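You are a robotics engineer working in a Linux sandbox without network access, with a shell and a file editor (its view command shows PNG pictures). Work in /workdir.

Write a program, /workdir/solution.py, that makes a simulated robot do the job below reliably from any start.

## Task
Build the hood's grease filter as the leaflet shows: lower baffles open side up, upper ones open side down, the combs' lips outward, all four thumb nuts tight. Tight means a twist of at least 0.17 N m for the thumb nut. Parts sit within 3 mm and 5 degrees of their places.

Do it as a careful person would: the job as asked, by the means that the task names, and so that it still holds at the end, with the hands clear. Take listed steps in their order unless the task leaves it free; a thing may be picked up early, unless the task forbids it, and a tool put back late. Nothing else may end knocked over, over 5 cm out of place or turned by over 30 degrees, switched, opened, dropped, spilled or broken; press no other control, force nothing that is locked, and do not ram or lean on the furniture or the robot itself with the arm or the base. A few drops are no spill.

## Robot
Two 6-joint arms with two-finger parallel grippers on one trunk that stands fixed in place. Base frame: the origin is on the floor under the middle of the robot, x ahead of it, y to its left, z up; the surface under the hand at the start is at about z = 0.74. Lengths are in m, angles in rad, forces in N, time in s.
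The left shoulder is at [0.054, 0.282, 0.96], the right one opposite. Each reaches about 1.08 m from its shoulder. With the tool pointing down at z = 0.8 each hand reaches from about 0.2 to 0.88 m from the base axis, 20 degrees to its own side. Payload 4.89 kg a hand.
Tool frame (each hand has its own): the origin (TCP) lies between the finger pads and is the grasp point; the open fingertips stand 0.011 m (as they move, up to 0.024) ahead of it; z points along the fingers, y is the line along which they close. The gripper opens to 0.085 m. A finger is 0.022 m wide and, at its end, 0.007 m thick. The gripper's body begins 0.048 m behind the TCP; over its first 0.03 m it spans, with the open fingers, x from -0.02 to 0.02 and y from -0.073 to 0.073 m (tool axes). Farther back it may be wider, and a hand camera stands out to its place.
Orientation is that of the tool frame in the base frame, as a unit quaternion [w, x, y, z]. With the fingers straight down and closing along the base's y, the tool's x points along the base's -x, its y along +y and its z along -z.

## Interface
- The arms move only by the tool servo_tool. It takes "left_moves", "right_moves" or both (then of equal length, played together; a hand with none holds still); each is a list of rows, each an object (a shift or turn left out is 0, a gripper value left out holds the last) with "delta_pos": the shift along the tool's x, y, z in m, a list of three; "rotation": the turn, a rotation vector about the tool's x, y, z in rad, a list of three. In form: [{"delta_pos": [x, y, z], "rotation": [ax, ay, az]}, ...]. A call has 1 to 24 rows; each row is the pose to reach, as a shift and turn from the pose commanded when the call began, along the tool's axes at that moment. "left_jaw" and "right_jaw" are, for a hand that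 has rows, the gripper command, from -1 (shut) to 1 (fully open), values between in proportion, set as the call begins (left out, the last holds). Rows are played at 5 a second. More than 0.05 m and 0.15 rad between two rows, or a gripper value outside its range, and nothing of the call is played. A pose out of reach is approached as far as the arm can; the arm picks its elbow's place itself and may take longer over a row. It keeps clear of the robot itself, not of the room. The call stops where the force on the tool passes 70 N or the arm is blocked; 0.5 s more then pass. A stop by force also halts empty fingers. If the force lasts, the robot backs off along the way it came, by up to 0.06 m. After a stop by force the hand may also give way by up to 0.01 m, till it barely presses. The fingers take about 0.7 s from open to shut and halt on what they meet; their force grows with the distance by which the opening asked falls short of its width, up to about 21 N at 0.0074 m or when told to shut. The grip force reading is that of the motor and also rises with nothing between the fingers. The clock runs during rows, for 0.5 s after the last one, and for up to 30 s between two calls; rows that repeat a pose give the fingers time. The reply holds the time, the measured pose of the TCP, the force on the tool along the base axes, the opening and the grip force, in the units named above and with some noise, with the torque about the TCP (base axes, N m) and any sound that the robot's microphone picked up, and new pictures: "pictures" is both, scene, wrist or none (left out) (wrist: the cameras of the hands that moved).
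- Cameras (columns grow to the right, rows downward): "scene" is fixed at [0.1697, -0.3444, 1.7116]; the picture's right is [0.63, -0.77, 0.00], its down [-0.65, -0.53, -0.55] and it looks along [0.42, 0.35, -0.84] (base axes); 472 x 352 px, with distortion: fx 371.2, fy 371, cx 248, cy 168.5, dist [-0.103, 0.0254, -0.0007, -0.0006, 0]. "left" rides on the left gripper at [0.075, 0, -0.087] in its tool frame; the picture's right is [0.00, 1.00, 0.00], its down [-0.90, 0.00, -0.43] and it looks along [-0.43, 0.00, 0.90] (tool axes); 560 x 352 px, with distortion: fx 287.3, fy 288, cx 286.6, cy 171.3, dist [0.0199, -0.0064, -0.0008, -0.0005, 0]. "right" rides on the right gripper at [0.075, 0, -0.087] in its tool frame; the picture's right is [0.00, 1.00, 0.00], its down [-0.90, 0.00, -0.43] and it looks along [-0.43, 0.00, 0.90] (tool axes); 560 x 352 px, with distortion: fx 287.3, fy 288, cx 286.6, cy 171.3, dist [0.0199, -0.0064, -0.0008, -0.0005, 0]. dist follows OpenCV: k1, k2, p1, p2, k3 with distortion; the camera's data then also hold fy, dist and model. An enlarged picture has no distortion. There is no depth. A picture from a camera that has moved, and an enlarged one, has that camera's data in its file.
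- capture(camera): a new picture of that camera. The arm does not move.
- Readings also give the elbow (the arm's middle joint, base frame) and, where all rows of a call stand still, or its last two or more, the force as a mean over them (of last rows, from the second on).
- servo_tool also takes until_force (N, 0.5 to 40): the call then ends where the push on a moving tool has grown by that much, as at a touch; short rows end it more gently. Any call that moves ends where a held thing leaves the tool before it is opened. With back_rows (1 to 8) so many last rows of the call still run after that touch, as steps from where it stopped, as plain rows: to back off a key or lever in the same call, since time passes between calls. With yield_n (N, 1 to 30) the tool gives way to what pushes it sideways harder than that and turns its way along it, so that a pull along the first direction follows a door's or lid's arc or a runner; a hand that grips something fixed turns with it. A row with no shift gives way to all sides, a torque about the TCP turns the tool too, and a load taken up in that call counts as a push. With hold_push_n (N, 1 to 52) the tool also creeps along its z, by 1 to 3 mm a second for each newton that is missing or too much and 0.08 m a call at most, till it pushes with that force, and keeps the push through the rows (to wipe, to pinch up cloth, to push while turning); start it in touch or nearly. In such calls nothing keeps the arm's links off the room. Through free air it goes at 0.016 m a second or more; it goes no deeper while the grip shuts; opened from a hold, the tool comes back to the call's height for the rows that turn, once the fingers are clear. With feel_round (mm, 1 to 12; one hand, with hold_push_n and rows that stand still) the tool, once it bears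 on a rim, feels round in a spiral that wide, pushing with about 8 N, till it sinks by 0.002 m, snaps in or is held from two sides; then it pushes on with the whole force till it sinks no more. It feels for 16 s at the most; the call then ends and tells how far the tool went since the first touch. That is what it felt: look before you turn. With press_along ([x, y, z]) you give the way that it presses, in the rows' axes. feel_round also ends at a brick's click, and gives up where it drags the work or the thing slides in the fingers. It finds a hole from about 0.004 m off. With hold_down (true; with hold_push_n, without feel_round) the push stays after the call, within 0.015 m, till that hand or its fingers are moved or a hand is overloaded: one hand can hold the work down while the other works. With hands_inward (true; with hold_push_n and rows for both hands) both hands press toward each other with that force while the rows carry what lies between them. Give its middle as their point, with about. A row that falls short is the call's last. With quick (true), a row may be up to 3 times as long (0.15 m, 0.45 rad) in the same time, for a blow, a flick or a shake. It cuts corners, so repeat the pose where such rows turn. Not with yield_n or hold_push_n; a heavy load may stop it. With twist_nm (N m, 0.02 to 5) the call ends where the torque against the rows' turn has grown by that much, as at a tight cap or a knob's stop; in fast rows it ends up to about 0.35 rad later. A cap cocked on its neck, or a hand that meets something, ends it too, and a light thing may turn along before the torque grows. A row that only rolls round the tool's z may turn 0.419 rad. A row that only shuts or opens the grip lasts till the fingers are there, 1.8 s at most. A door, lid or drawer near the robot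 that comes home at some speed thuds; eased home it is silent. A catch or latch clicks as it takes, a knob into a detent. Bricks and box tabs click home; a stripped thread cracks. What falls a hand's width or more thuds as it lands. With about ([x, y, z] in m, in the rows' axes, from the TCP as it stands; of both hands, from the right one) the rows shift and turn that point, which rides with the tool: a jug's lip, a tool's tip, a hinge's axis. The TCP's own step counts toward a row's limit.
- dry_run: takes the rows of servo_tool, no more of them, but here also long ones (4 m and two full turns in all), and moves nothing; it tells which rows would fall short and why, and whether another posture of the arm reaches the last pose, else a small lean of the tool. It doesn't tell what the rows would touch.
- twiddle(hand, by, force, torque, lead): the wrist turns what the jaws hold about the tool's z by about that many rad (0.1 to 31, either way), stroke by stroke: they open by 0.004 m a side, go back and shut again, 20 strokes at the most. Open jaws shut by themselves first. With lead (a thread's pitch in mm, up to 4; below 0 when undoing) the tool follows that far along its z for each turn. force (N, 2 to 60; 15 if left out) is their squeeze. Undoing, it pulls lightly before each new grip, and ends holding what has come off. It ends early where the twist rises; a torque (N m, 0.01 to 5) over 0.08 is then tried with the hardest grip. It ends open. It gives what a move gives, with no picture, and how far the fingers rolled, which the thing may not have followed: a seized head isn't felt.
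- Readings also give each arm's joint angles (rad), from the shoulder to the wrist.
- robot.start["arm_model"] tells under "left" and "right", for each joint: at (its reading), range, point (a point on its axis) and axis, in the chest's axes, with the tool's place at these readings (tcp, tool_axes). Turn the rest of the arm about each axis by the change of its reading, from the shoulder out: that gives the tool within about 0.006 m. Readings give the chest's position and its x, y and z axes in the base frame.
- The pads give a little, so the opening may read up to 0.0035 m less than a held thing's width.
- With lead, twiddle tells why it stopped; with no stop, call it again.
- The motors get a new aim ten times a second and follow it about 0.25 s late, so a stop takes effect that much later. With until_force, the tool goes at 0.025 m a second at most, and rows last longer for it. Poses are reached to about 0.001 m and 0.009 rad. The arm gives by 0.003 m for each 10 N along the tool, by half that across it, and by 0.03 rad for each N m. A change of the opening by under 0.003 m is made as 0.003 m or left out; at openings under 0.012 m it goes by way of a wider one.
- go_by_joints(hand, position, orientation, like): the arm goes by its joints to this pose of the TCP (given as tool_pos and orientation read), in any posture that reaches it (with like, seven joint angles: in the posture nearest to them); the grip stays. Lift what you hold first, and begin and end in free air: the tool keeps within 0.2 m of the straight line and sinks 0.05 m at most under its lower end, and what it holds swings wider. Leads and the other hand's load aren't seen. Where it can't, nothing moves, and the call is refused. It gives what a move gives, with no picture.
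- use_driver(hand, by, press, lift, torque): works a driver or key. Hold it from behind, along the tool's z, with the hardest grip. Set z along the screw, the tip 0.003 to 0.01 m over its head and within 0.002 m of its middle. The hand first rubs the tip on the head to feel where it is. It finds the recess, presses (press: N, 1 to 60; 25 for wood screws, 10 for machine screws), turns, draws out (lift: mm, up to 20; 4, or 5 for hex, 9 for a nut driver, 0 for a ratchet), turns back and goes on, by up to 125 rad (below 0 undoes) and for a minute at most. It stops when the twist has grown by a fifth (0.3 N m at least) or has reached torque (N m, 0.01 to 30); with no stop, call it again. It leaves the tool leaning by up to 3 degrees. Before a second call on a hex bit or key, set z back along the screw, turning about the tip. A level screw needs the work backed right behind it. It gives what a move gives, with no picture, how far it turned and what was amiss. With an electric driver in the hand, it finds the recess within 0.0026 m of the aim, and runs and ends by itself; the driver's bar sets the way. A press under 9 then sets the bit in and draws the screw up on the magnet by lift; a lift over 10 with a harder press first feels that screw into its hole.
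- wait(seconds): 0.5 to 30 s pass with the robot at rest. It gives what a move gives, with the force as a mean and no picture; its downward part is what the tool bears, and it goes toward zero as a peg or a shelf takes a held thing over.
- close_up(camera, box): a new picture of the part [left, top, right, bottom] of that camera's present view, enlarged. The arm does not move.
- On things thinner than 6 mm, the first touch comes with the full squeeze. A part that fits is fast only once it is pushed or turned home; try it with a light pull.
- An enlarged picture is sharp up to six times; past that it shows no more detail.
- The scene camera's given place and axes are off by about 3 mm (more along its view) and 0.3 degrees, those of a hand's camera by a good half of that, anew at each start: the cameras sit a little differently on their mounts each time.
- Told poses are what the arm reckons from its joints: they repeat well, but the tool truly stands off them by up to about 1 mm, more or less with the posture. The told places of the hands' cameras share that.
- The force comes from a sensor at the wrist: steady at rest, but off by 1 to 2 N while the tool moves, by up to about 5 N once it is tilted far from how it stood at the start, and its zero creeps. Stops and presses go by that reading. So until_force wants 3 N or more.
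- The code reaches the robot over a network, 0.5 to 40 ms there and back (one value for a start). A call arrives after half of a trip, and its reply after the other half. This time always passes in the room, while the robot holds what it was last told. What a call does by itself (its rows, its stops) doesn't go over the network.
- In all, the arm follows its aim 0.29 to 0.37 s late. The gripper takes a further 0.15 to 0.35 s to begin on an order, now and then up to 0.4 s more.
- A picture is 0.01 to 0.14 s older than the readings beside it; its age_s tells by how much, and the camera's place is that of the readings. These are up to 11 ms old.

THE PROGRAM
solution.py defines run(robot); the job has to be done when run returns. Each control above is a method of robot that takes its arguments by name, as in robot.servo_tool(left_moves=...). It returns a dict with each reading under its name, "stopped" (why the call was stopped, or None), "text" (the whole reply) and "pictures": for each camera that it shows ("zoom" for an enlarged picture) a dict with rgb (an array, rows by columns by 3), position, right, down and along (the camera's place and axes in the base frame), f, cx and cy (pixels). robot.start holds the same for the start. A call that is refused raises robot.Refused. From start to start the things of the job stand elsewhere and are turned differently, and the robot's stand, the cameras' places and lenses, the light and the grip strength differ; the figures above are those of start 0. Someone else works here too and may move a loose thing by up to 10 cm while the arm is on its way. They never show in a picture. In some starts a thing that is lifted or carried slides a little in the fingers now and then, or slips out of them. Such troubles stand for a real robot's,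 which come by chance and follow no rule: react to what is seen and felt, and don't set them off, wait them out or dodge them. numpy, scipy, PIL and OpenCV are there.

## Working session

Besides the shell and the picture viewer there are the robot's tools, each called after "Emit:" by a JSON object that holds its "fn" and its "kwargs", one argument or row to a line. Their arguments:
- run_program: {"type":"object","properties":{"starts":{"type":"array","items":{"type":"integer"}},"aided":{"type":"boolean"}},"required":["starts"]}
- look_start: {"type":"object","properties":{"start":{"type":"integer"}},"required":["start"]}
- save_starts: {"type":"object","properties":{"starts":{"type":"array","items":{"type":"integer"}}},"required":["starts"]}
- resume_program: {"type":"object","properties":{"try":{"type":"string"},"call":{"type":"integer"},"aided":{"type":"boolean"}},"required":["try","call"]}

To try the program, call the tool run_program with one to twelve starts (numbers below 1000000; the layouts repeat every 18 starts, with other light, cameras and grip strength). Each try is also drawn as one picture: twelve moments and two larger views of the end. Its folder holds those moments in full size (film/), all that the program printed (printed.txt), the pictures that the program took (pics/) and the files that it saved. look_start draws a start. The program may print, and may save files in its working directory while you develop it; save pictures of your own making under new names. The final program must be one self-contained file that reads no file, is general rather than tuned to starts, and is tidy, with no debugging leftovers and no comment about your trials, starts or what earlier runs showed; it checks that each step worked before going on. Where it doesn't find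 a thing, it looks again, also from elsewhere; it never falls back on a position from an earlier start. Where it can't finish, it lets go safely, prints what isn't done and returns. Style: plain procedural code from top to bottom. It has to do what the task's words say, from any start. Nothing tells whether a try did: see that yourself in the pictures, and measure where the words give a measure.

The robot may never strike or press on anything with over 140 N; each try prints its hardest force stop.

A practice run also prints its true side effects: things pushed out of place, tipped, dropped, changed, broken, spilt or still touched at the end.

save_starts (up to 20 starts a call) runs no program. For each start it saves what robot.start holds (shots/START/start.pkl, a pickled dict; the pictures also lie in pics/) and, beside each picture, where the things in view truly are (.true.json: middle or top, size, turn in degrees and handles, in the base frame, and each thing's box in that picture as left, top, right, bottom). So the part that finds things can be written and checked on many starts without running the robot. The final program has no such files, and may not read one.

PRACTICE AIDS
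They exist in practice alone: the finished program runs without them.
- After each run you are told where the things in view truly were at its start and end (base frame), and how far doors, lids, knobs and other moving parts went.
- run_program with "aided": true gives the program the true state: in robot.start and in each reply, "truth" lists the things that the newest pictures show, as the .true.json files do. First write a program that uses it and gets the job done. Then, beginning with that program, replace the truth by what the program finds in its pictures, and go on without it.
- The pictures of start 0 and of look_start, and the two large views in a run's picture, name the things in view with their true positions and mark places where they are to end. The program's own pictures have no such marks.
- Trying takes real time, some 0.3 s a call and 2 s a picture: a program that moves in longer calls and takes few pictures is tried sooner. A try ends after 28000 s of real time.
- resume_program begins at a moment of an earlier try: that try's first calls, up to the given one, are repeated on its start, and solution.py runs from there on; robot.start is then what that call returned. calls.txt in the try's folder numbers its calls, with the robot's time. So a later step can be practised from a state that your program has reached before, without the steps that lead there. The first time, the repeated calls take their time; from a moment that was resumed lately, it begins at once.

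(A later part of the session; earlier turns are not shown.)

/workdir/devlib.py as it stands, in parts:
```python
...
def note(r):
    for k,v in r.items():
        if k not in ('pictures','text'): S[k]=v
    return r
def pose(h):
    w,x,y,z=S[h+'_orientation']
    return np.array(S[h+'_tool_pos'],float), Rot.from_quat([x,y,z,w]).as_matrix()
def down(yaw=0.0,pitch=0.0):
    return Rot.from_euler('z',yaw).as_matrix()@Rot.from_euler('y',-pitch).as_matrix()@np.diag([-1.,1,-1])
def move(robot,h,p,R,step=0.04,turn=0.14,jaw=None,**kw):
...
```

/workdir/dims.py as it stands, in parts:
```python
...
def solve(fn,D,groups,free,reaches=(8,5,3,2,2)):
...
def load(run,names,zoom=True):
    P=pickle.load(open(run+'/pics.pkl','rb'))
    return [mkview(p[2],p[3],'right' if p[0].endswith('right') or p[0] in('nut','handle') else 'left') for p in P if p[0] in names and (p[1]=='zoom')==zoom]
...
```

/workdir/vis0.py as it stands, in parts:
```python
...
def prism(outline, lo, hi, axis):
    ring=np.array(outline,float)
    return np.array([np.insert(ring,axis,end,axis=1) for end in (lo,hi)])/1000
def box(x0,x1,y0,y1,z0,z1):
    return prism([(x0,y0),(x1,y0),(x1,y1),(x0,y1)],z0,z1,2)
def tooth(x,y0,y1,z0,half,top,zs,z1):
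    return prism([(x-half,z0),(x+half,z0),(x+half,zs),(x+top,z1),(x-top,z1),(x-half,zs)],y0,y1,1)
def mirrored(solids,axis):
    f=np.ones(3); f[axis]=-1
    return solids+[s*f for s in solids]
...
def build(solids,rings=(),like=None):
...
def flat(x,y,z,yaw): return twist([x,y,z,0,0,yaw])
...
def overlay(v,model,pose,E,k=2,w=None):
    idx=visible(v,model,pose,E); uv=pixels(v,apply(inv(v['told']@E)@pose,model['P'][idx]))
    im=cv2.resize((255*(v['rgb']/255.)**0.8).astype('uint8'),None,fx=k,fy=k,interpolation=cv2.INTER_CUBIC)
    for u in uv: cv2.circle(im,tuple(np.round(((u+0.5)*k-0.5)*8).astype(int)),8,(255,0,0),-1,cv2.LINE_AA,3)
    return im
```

View /workdir/pics/m.png

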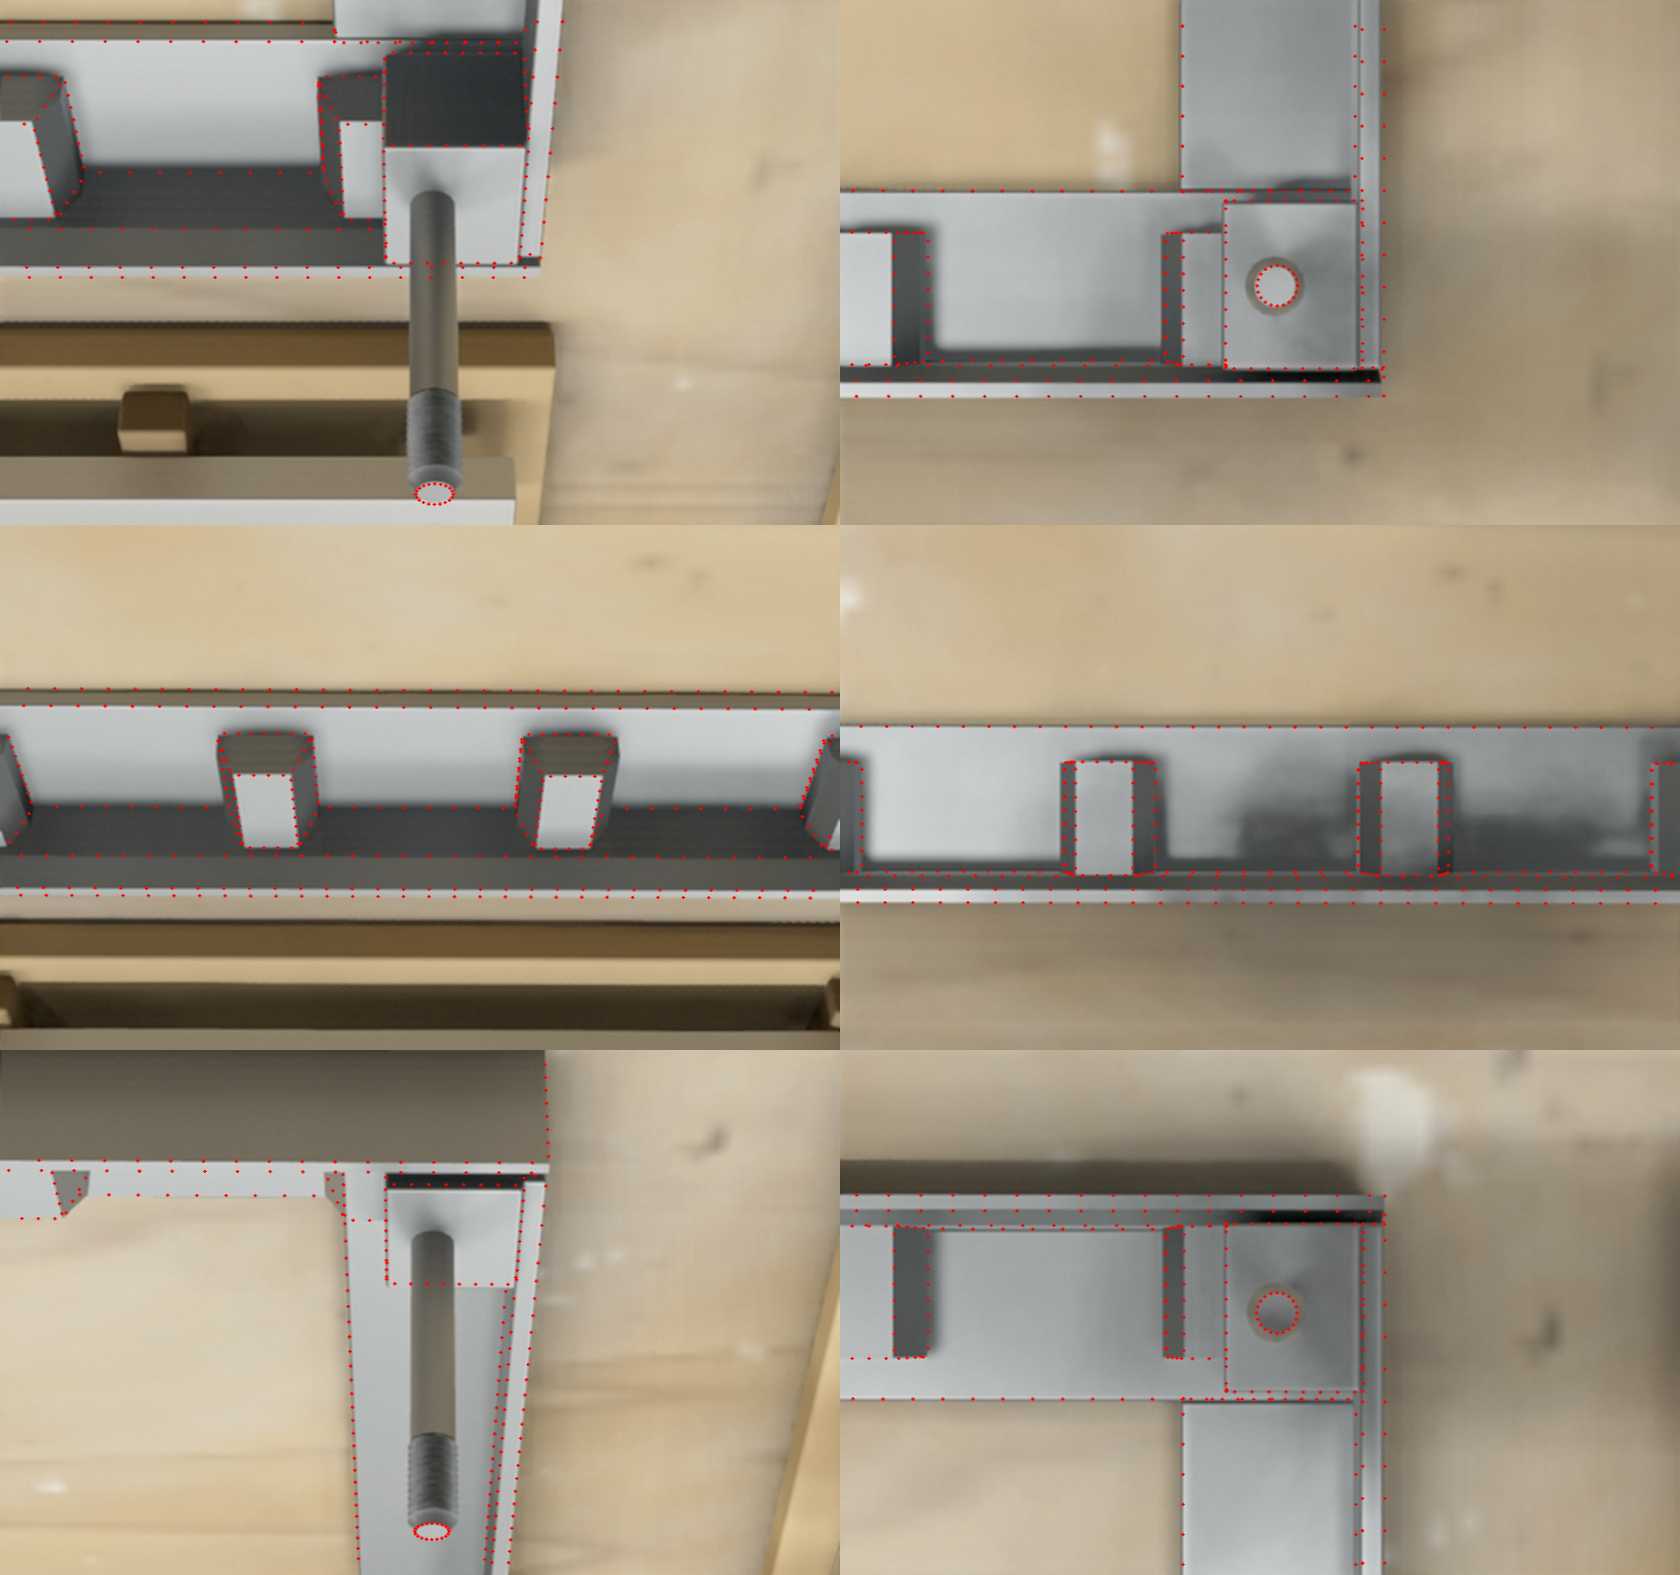

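```bash
cd /workdir; cat > dims2.py <<'E'
from dims import *
import vis0
DF=dict(L=136,W=92.5,ledge=66.3,wi=89,floor=2.5,wh=17.8,wt=90.7,wc=12.5,pitch=46,ty=72,tb=7,tt=4.3,ts=6,th=11,bx=116,ei=133,by=68,bh=18.5,el=110,ef=2.5,eh=17,sx=122,sy=78,sh=61,sr=2.05)
def comb(d):
    s=[box(-d['L'],d['L'],-d['w'],d['w2'],0,d['b']),prism([(d['w2'],0),(d['lo'],0),(d['lo'],d['lh']),(d['lt'],d['lh']),(d['w2'],d['lc'])],-d['L'],d['L'],0)]
    s+=[tooth(46*(i-2),-d['w'],d['w2'],d['b'],d['tb'],d['tt'],d['ts'],d['th']) for i in range(5)]
    s+=mirrored([box(d['p0'],d['p1'],-d['w'],d['w2'],d['b'],20),box(d['p2'],d['L'],-d['w'],d['w2'],d['b'],20)],0)
    return s,[(a*d['hx'],0,d['b'],d['hr']) for a in (-1,1)]
DC=dict(L=133,w=11,w2=11,b=4,lo=14.5,lh=15,lt=12.7,lc=10,tb=7,tt=4.3,ts=8,th=12.5,p0=107,p1=115,p2=129,hx=122,hr=4.2)
def rail(d): return [box(-d['L'],d['L'],-d['w'],d['w'],0,8)],[(a*d['hx'],0,8,d['hr']) for a in (-1,1)]
def baffle(d): return [box(-88,88,-d['w'],d['w'],0,d['b'])]+mirrored([box(-88,88,d['w']-d['t'],d['w'],d['b'],d['h'])],1),[]
def handle(d):
    c=d['c']; w=d['bw']
    return [box(-d['L'],d['L'],-d['w'],d['w'],0,d['t']),prism([(-w,d['z0']+c),(c-w,d['z0']),(w-c,d['z0']),(w,d['z0']+c),(w,38-c),(w-c,38),(c-w,38),(-w,38-c)][::1][:0]+[(-w,d['z0']),(w,d['z0']),(w,38-c),(w-c,38),(c-w,38),(-w,38-c)],-d['bl'],d['bl'],0)],[(a*d['hx'],0,d['t'],d['hr']) for a in (-1,1)]
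if __name__=='__main__':
    vs=load('runs/005_start0',('fcorner','fmid','fcorner2'))+load('runs/004_start0',('frametop',))+load('runs/006_start0',('cal_left',))
    G=[dict(views=vs,pose=flat(0.660,0.130,0.74,-np.pi/2),E=np.eye(4),z=0.74),dict(views=load('runs/006_start0',('cal_right',)),pose=flat(0.660,0.130,0.74,-np.pi/2),E=np.eye(4),z=0.74)]
    solve(frame,DF,G,['ts'])
    EL,ER=G[0]['E'],G[1]['E']
    ims=[]
    def go(fn,D,vs,pose,E,free,show):
        class g(dict): pass
        for v in vs: v['told']=v['told']@E
        G=[dict(views=vs,pose=pose,E=np.eye(4),z=pose[2,3],prior=30)]
        D=solve(fn,D,G,free,(12,8,6,4,3,2,2)); m=build(*fn(D))
        ims.extend(overlay(vs[i],m,G[0]['pose'],G[0]['E'],1) for i in show)
    go(comb,DC,load('runs/005_start0',('comb',))+load('runs/004_start0',('combtop','combside')),flat(0.7918,0.464,0.7555,np.radians(93)),EL,list(DC),[0,2,3,5,6])
    go(rail,dict(L=134,w=11,hx=122,hr=4.2),load('runs/005_start0',('rail',)),flat(0.807,0.131,0.7555,np.pi/2),EL,['L','w','hr'],[1])
    go(baffle,dict(w=15,b=1.5,t=1.5,h=16),load('runs/005_start0',('baf',)),flat(0.663,0.338,0.7475,np.radians(3)),EL,['w','b','t','h'],[0])
    go(handle,dict(L=89,w=11,t=3,bw=7,c=2,z0=26,bl=40,hx=78,hr=4.2),load('runs/005_start0',('handle',)),flat(0.665,-0.362,0.748,0),ER,['L','w','t','bw','c','z0','bl','hx','hr'],[0,2,3])
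    ims=[im[:350] for im in ims]; ims+=[ims[0]*0]*(-len(ims)%3)
    cv2.imwrite('pics/m.png',np.vstack([np.hstack(ims[i:i+3]) for i in range(0,len(ims),3)])[...,::-1])
E
time python3 dims2.py | grep -v med
```

```text
{'L': 136.0, 'W': 92.5, 'ledge': 66.3, 'wi': 89.0, 'floor': 2.5, 'wh': 17.8, 'wt': 90.7, 'wc': 12.5, 'pitch': 46.0, 'ty': 72.0, 'tb': 7.0, 'tt': 4.3, 'ts': 6.5, 'th': 11.0, 'bx': 116.0, 'ei': 133.0, 'by': 68.0, 'bh': 18.5, 'el': 110.0, 'ef': 2.5, 'eh': 17.0, 'sx': 122.0, 'sy': 78.0, 'sh': 61.0, 'sr': 2.05}
[660.23 129.4  739.5 ] -89.99 E [-0.6  -1.16 -2.11] [-1.35  2.39  0.21]
[660.21 130.46 741.77] -90.27 E [-0.05  0.33 -0.73] [ 0.19 -3.27  5.03]
{'L': 133.0, 'w': 10.78, 'w2': 11.25, 'b': 4.07, 'lo': 14.8, 'lh': 14.82, 'lt': 12.94, 'lc': 5.87, 'tb': 7.23, 'tt': 4.3, 'ts': 7.75, 'th': 12.13, 'p0': 107.29, 'p1': 114.79, 'p2': 129.2, 'hx': 121.82, 'hr': 3.95}
[792.01 464.19 754.84] 92.81 E [ 0.   -1.14  0.71] [-4.2   2.27  0.  ]
{'L': 133.84, 'w': 10.65, 'hx': 122.0, 'hr': 3.99}
[807.32 130.29 755.16] 90.0 E [-0. -0. -0.] [ 0. -0. -0.]
{'w': 14.72, 'b': 2.21, 't': 1.5, 'h': 16.58}
[663.38 337.5  746.73] 2.82 E [-0.  0.  0.] [-0.  0.  0.]
{'L': 88.79, 'w': 10.83, 't': 3.56, 'bw': 6.79, 'c': 1.8, 'z0': 25.7, 'bl': 39.22, 'hx': 77.75, 'hr': 3.99}
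[ 665.06 -361.28  750.11] -0.21 E [ 0.01 -0.    0.  ] [ 0.  0. -0.]
real	0m17.846s
user	0m26.484s
sys	0m0.246s
```

View /workdir/pics/m.png

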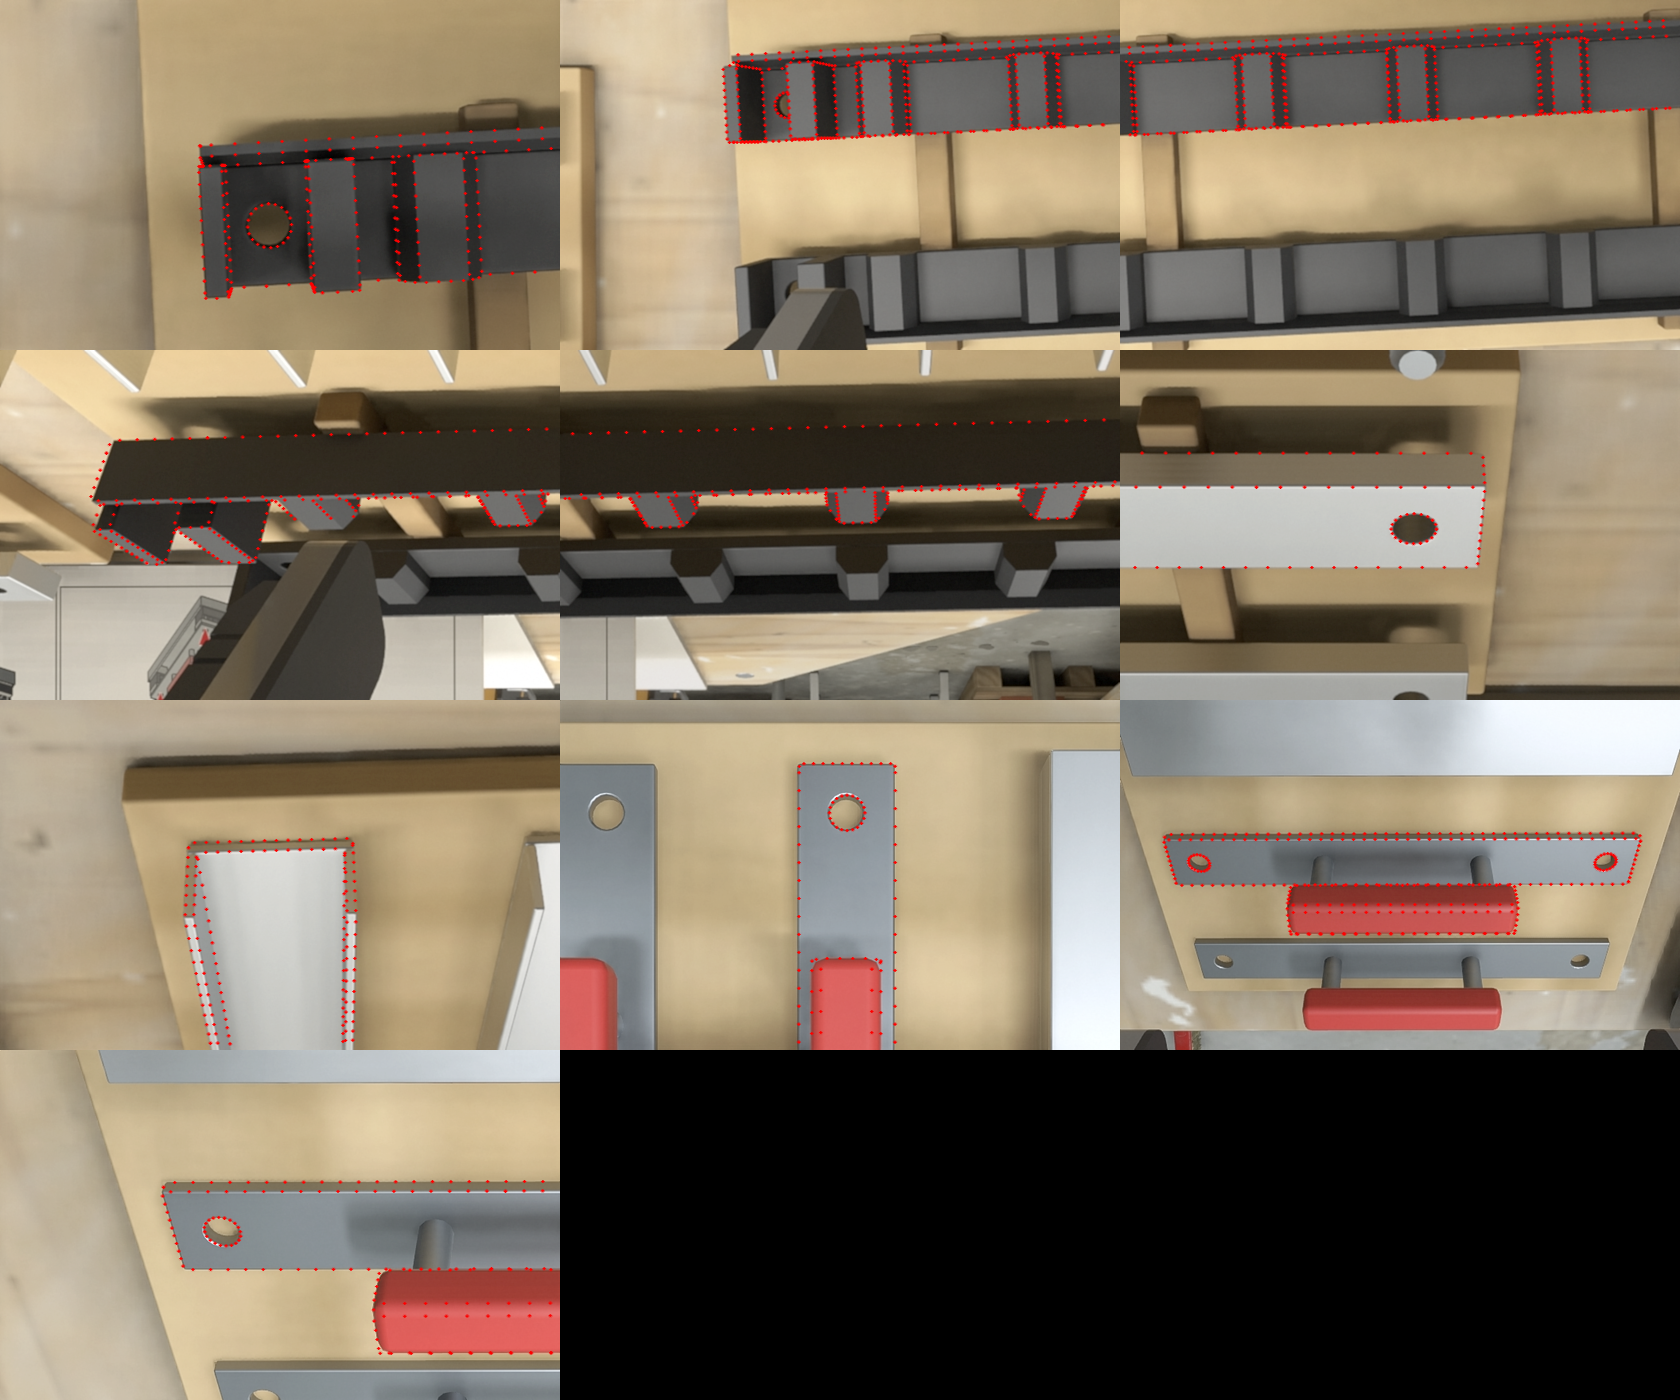

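```bash
cd /workdir; df -h . | tail -1; cat > ex5.py <<'E'
def show(r,h,tag):
    print(tag,'t',r['t'],r[h+'_tool_pos'],r[h+'_orientation'],'F',r[h+'_contact_force'],'w',r[h+'_grip_width'],r[h+'_finger_force'],r['stopped'])
def rows(h,ds): return {h+'_moves':[{'delta_pos':[0,0,float(d)]} for d in ds]}
def run(robot):
    note(robot.start); h='left'
    r=move(robot,h,[0.42,0.2,0.80],down()); show(r,h,'arrive')
    for i in range(3):
        r=note(robot.servo_tool(**rows(h,[0]))); show(r,h,'hold')
    for jaw in (0.5,0.1,0,-0.1,-0.3,-0.2,-0.5,-0.7,-1):
        r=note(robot.servo_tool(**rows(h,[0]),left_jaw=jaw)); show(r,h,f'jaw {jaw}')
        r=note(robot.servo_tool(**rows(h,[0]))); show(r,h,f'  later')
    for jaw,st in ((-0.3,0.001),(0.1,0.0005),(1,0.002),(-0.5,0.005)):
        r=note(robot.servo_tool(**rows(h,[0,0,0]),left_jaw=jaw))
        r=move(robot,h,[0.42,0.2,0.77 if jaw<1 else 0.765],down()); r=note(robot.servo_tool(**rows(h,[0]))); show(r,h,'above')
        r=note(robot.servo_tool(**rows(h,st*np.arange(1,25)),until_force=4)); show(r,h,f'touch jaw {jaw} step {st}')
        if st==0.001: print(r['text'])
        r=note(robot.servo_tool(**rows(h,[0,0,0]))); show(r,h,'  hold')
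        r=note(robot.servo_tool(**rows(h,[-0.02]*3))); show(r,h,'  up 20')
    r=note(robot.servo_tool(left_moves=[{'rotation':[0,0,0.4*i]} for i in range(1,5)])); show(r,h,'roll')
    r=note(robot.servo_tool(**rows(h,[0]))); show(r,h,'hold')
    r=note(robot.servo_tool(**rows(h,[0]))); show(r,h,'hold')
    print(robot.dry_run(left_moves=[{'delta_pos':[0,0.6,-0.1]}])['text'])
    print(robot.dry_run(left_moves=[{'delta_pos':[0,0.2,-0.1]}]))
E
cat devlib.py ex5.py > solution.py
```

```text
/dev/vda        252G  1.6G   80G   2% /
```

Emit:
{"fn": "run_program", "kwargs": {
  "starts": [0]
}}

```text
start 0: the program ran to its end; ended at 63 s after 51 calls; force stops 0; side effects: none; picture: runs/007_start0/film.png
truly, at the start (base frame, m): grease filter frame middle [0.66, 0.13, 0.771], turned -90.0 degrees; baffle middle [0.616, 0.637, 0.753], turned -131.0 degrees; baffle middle [0.654, 0.517, 0.756], turned -87.0 degrees; baffle middle [0.657, 0.457, 0.756], turned -87.0 degrees; baffle middle [0.66, 0.397, 0.756], turned -87.0 degrees; baffle middle [0.663, 0.338, 0.756], turned -87.0 degrees; baffle middle [0.665, -0.117, 0.756], turned 90.0 degrees; baffle middle [0.665, -0.179, 0.756], turned 90.0 degrees; baffle middle [0.665, -0.241, 0.756], turned 90.0 degrees; baffle middle [0.665, -0.303, 0.756], turned 90.0 degrees; spacer comb middle [0.79, 0.464, 0.766], turned 93.0 degrees; clamp rail middle [0.807, 0.131, 0.76], turned -90.0 degrees; filter handle middle [0.665, -0.362, 0.767], turned 0.0 degrees; spacer comb middle [0.851, 0.467, 0.766], turned -87.0 degrees; clamp rail middle [0.863, 0.131, 0.76], turned -90.0 degrees; filter handle middle [0.665, -0.416, 0.767], turned 0.0 degrees
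truly, at the end (base frame, m): grease filter frame middle [0.66, 0.13, 0.771], turned -90.0 degrees; baffle middle [0.616, 0.637, 0.753], turned -131.0 degrees; baffle middle [0.654, 0.517, 0.756], turned -87.0 degrees; baffle middle [0.657, 0.457, 0.756], turned -87.0 degrees; baffle middle [0.66, 0.397, 0.756], turned -87.0 degrees; baffle middle [0.663, 0.338, 0.756], turned -87.0 degrees; baffle middle [0.665, -0.117, 0.756], turned 90.0 degrees; baffle middle [0.665, -0.179, 0.756], turned 90.0 degrees; baffle middle [0.665, -0.241, 0.756], turned 90.0 degrees; baffle middle [0.665, -0.303, 0.756], turned 90.0 degrees; spacer comb middle [0.79, 0.464, 0.766], turned 93.0 degrees; clamp rail middle [0.807, 0.131, 0.76], turned -90.0 degrees; filter handle middle [0.665, -0.362, 0.767], turned 0.0 degrees; spacer comb middle [0.851, 0.467, 0.766], turned -87.0 degrees; clamp rail middle [0.863, 0.131, 0.76], turned -90.0 degrees; filter handle middle [0.665, -0.416, 0.767], turned 0.0 degrees
 as far along as the tool got
  hold t 31.4 [0.42, 0.1999, 0.7634] [0.0, 0.0, 1.0, 0.0] F [0.2, -0.1, 0.0] w 0.03 0.0 None
  up 20 t 32.7 [0.42, 0.2001, 0.7836] [0.0, 0.0, 1.0, 0.0] F [0.0, 0.1, -0.1] w 0.03 0.0 None
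above t 36.3 [0.4201, 0.1998, 0.77] [0.0, 0.0, 1.0, 0.0] F [-0.5, 0.0, 0.4] w 0.0468 0.1 None
touch jaw 0.1 step 0.0005 t 40.8 [0.4198, 0.1998, 0.7613] [0.0, 0.0, 1.0, 0.0] F [-0.2, -0.3, 0.4] w 0.0468 0.1 stopped in row 20 (left hand): the force on the tool changed by as much as was asked; the commanded pose now lies on the row's line, as far along as the tool got
  hold t 42.0 [0.4198, 0.1998, 0.7613] [0.0, 0.0, 1.0, 0.0] F [-0.3, -0.3, 0.2] w 0.0468 0.1 None
  up 20 t 43.3 [0.4197, 0.1999, 0.7809] [0.0, 0.0, 1.0, 0.0] F [0.2, -0.2, 0.0] w 0.0468 0.0 None
above t 47.1 [0.4198, 0.2001, 0.7658] [0.0, 0.0, 1.0, 0.0] F [0.1, -0.2, 0.5] w 0.0848 0.0 None
touch jaw 1 step 0.002 t 49.5 [0.4204, 0.1998, 0.7509] [0.0, 0.001, 1.0, 0.0] F [0.2, -0.4, 0.8] w 0.0852 0.7 stopped in row 10 (left hand): the force on the tool changed by as much as was asked; the commanded pose now lies on the row's line, as far along as the tool got
  hold t 50.8 [0.4203, 0.1998, 0.7509] [0.0, 0.001, 1.0, 0.0] F [-0.2, -0.3, 0.6] w 0.0852 0.3 None
  up 20 t 52.1 [0.4201, 0.2, 0.7703] [0.0, 0.001, 1.0, 0.0] F [0.1, -0.2, -0.3] w 0.0848 0.0 None
above t 55.7 [0.4201, 0.1999, 0.7703] [0.0, 0.001, 1.0, 0.0] F [0.0, -0.3, -0.3] w 0.0212 0.0 None
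touch jaw -0.5 step 0.005 t 56.9 [0.4203, 0.1998, 0.764] [-0.001, 0.001, 1.0, 0.0] F [0.1, -0.4, 0.9] w 0.0212 0.1 stopped in row 4 (left hand): the force on the tool changed by as much as was asked; the commanded pose now lies on the row's line, as far along as the tool got
  hold t 58.2 [0.4202, 0.1998, 0.764] [0.0, 0.001, 1.0, 0.0] F [-0.1, 0.0, 0.5] w 0.0212 0.0 None
  up 20 t 59.5 [0.42, 0.1996, 0.7838] [0.0, 0.001, 1.0, 0.0] F [-0.1, -0.2, -0.2] w 0.0212 0.0 None
roll t 60.9 [0.42, 0.1996, 0.7837] [-0.001, 0.717, 0.697, -0.001] F [-0.1, -0.4, -0.2] w 0.0212 0.0 None
hold t 61.8 [0.4199, 0.1996, 0.7837] [-0.001, 0.716, 0.698, -0.001] F [-0.2, -0.4, -0.3] w 0.0212 0.1 None
hold t 62.7 [0.4199, 0.1996, 0.7837] [-0.001, 0.716, 0.698, -0.001] F [-0.2, -0.4, -0.2] w 0.0212 0.0 None
left hand would fall short: row 1 (row 1: joint 3 at its end (1 is at the shoulder); short by 0.079 m and 0.0 rad; no clear posture reaches the last pose from here)
{'stopped': None, 'text': 'every row is in reach', 'every row is in reach': '', 'pictures': {}}
```

```bash
cd /workdir; head -48 runs/007_start0/printed.txt | cut -c1-210 | grep -v -e right_ -e chest
```

```text
arrive t 2.3 [0.4198, 0.2003, 0.7996] [-0.001, 0.0, 1.0, 0.001] F [0.0, 0.1, 0.4] w 0.0852 0.0 None
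hold t 3.1 [0.4199, 0.2005, 0.7998] [0.0, 0.0, 1.0, 0.0] F [-0.2, 0.1, 0.3] w 0.0852 0.0 None
hold t 4.0 [0.4199, 0.2005, 0.7998] [0.0, 0.0, 1.0, 0.0] F [-0.2, -0.2, 0.2] w 0.0852 0.0 None
hold t 4.9 [0.4199, 0.2005, 0.7998] [0.0, 0.0, 1.0, 0.0] F [0.0, 0.1, 0.1] w 0.0852 0.0 None
jaw 0.5 t 6.2 [0.4199, 0.2005, 0.7998] [0.0, 0.0, 1.0, 0.0] F [-0.1, 0.2, 0.3] w 0.0644 0.0 None
  later t 7.0 [0.4199, 0.2005, 0.7998] [0.0, 0.0, 1.0, 0.0] F [-0.3, 0.0, 0.3] w 0.0644 0.1 None
jaw 0.1 t 8.3 [0.4199, 0.2005, 0.7998] [0.0, 0.0, 1.0, 0.0] F [-0.4, 0.2, 0.5] w 0.0472 0.1 None
  later t 9.2 [0.4199, 0.2005, 0.7998] [0.0, 0.0, 1.0, 0.0] F [-0.3, 0.0, 0.4] w 0.0472 0.0 None
jaw 0 t 10.2 [0.4199, 0.2005, 0.7998] [0.0, 0.0, 1.0, 0.0] F [-0.1, -0.2, 0.5] w 0.0424 0.1 None
  later t 11.1 [0.4199, 0.2005, 0.7998] [0.0, 0.0, 1.0, 0.0] F [-0.3, 0.1, 0.3] w 0.0424 0.0 None
jaw -0.1 t 12.6 [0.4199, 0.2005, 0.7998] [0.0, 0.0, 1.0, 0.0] F [-0.1, -0.1, 0.4] w 0.0384 0.0 None
  later t 13.5 [0.4199, 0.2005, 0.7998] [0.0, 0.0, 1.0, 0.0] F [-0.1, 0.1, 0.3] w 0.0384 0.0 None
jaw -0.3 t 14.5 [0.4199, 0.2005, 0.7998] [0.0, 0.0, 1.0, 0.0] F [-0.1, 0.0, 0.5] w 0.03 0.0 None
  later t 15.4 [0.4199, 0.2005, 0.7998] [0.0, 0.0, 1.0, 0.0] F [-0.3, 0.2, 0.5] w 0.03 0.0 None
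jaw -0.2 t 16.9 [0.4199, 0.2005, 0.7998] [0.0, 0.0, 1.0, 0.0] F [-0.2, 0.0, 0.2] w 0.0341 0.0 None
  later t 17.8 [0.4199, 0.2005, 0.7998] [0.0, 0.0, 1.0, 0.0] F [-0.2, 0.1, 0.4] w 0.0341 0.0 None
jaw -0.5 t 19.1 [0.4199, 0.2005, 0.7998] [0.0, 0.0, 1.0, 0.0] F [-0.4, 0.1, 0.3] w 0.0212 0.1 None
  later t 19.9 [0.4199, 0.2005, 0.7998] [0.0, 0.0, 1.0, 0.0] F [0.0, 0.1, 0.2] w 0.0212 0.0 None
jaw -0.7 t 21.2 [0.4199, 0.2005, 0.7998] [0.0, 0.0, 1.0, 0.0] F [-0.1, -0.1, 0.2] w 0.0133 0.1 None
  later t 22.1 [0.4199, 0.2005, 0.7998] [0.0, 0.0, 1.0, 0.0] F [-0.2, 0.1, 0.4] w 0.0133 0.1 None
jaw -1 t 23.3 [0.4199, 0.2005, 0.7998] [0.0, 0.0, 1.0, 0.0] F [-0.4, 0.1, 0.4] w 0.0 15.7 None
  later t 24.2 [0.4199, 0.2005, 0.7998] [0.0, 0.0, 1.0, 0.0] F [-0.3, -0.1, 0.2] w 0.0 16.1 None
above t 27.8 [0.42, 0.2003, 0.7707] [0.0, 0.0, 1.0, 0.0] F [-0.1, 0.3, 0.2] w 0.03 0.0 None
touch jaw -0.3 step 0.001 t 30.2 [0.42, 0.1999, 0.7634] [0.0, 0.0, 1.0, 0.0] F [0.1, -0.2, 0.3] w 0.03 0.1 stopped in row 9 (left hand): the force on the tool changed by as much as was asked; the commanded pose
t: 30.2
left_tool_pos: [0.42, 0.1999, 0.7634]
left_orientation: [0.0, 0.0, 1.0, 0.0]
left_contact_force: [0.1, -0.2, 0.3]
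left_ft_torque: [0.03, 0.01, -0.01]
left_grip_width: 0.03
left_finger_force: 0.1
left_joint angles: [0.225, 0.33, 0.0, 2.384, 2.712, 1.571, 0.225]
left_elbow: [0.1919, 0.3819, 1.362]
left joints allow a turn about the tool's z of: [3.142, -2.793]
stopped in row 9 (left hand): the force on the tool changed by as much as was asked; the commanded pose now lies on the row's line, as far along as the tool got
  hold t 31.4 [0.42, 0.1999, 0.7634] [0.0, 0.0, 1.0, 0.0] F [0.2, -0.1, 0.0] w 0.03 0.0 None
  up 20 t 32.7 [0.42, 0.2001, 0.7836] [0.0, 0.0, 1.0, 0.0] F [0.0, 0.1, -0.1] w 0.03 0.0 None
above t 36.3 [0.4201, 0.1998, 0.77] [0.0, 0.0, 1.0, 0.0] F [-0.5, 0.0, 0.4] w 0.0468 0.1 None
```

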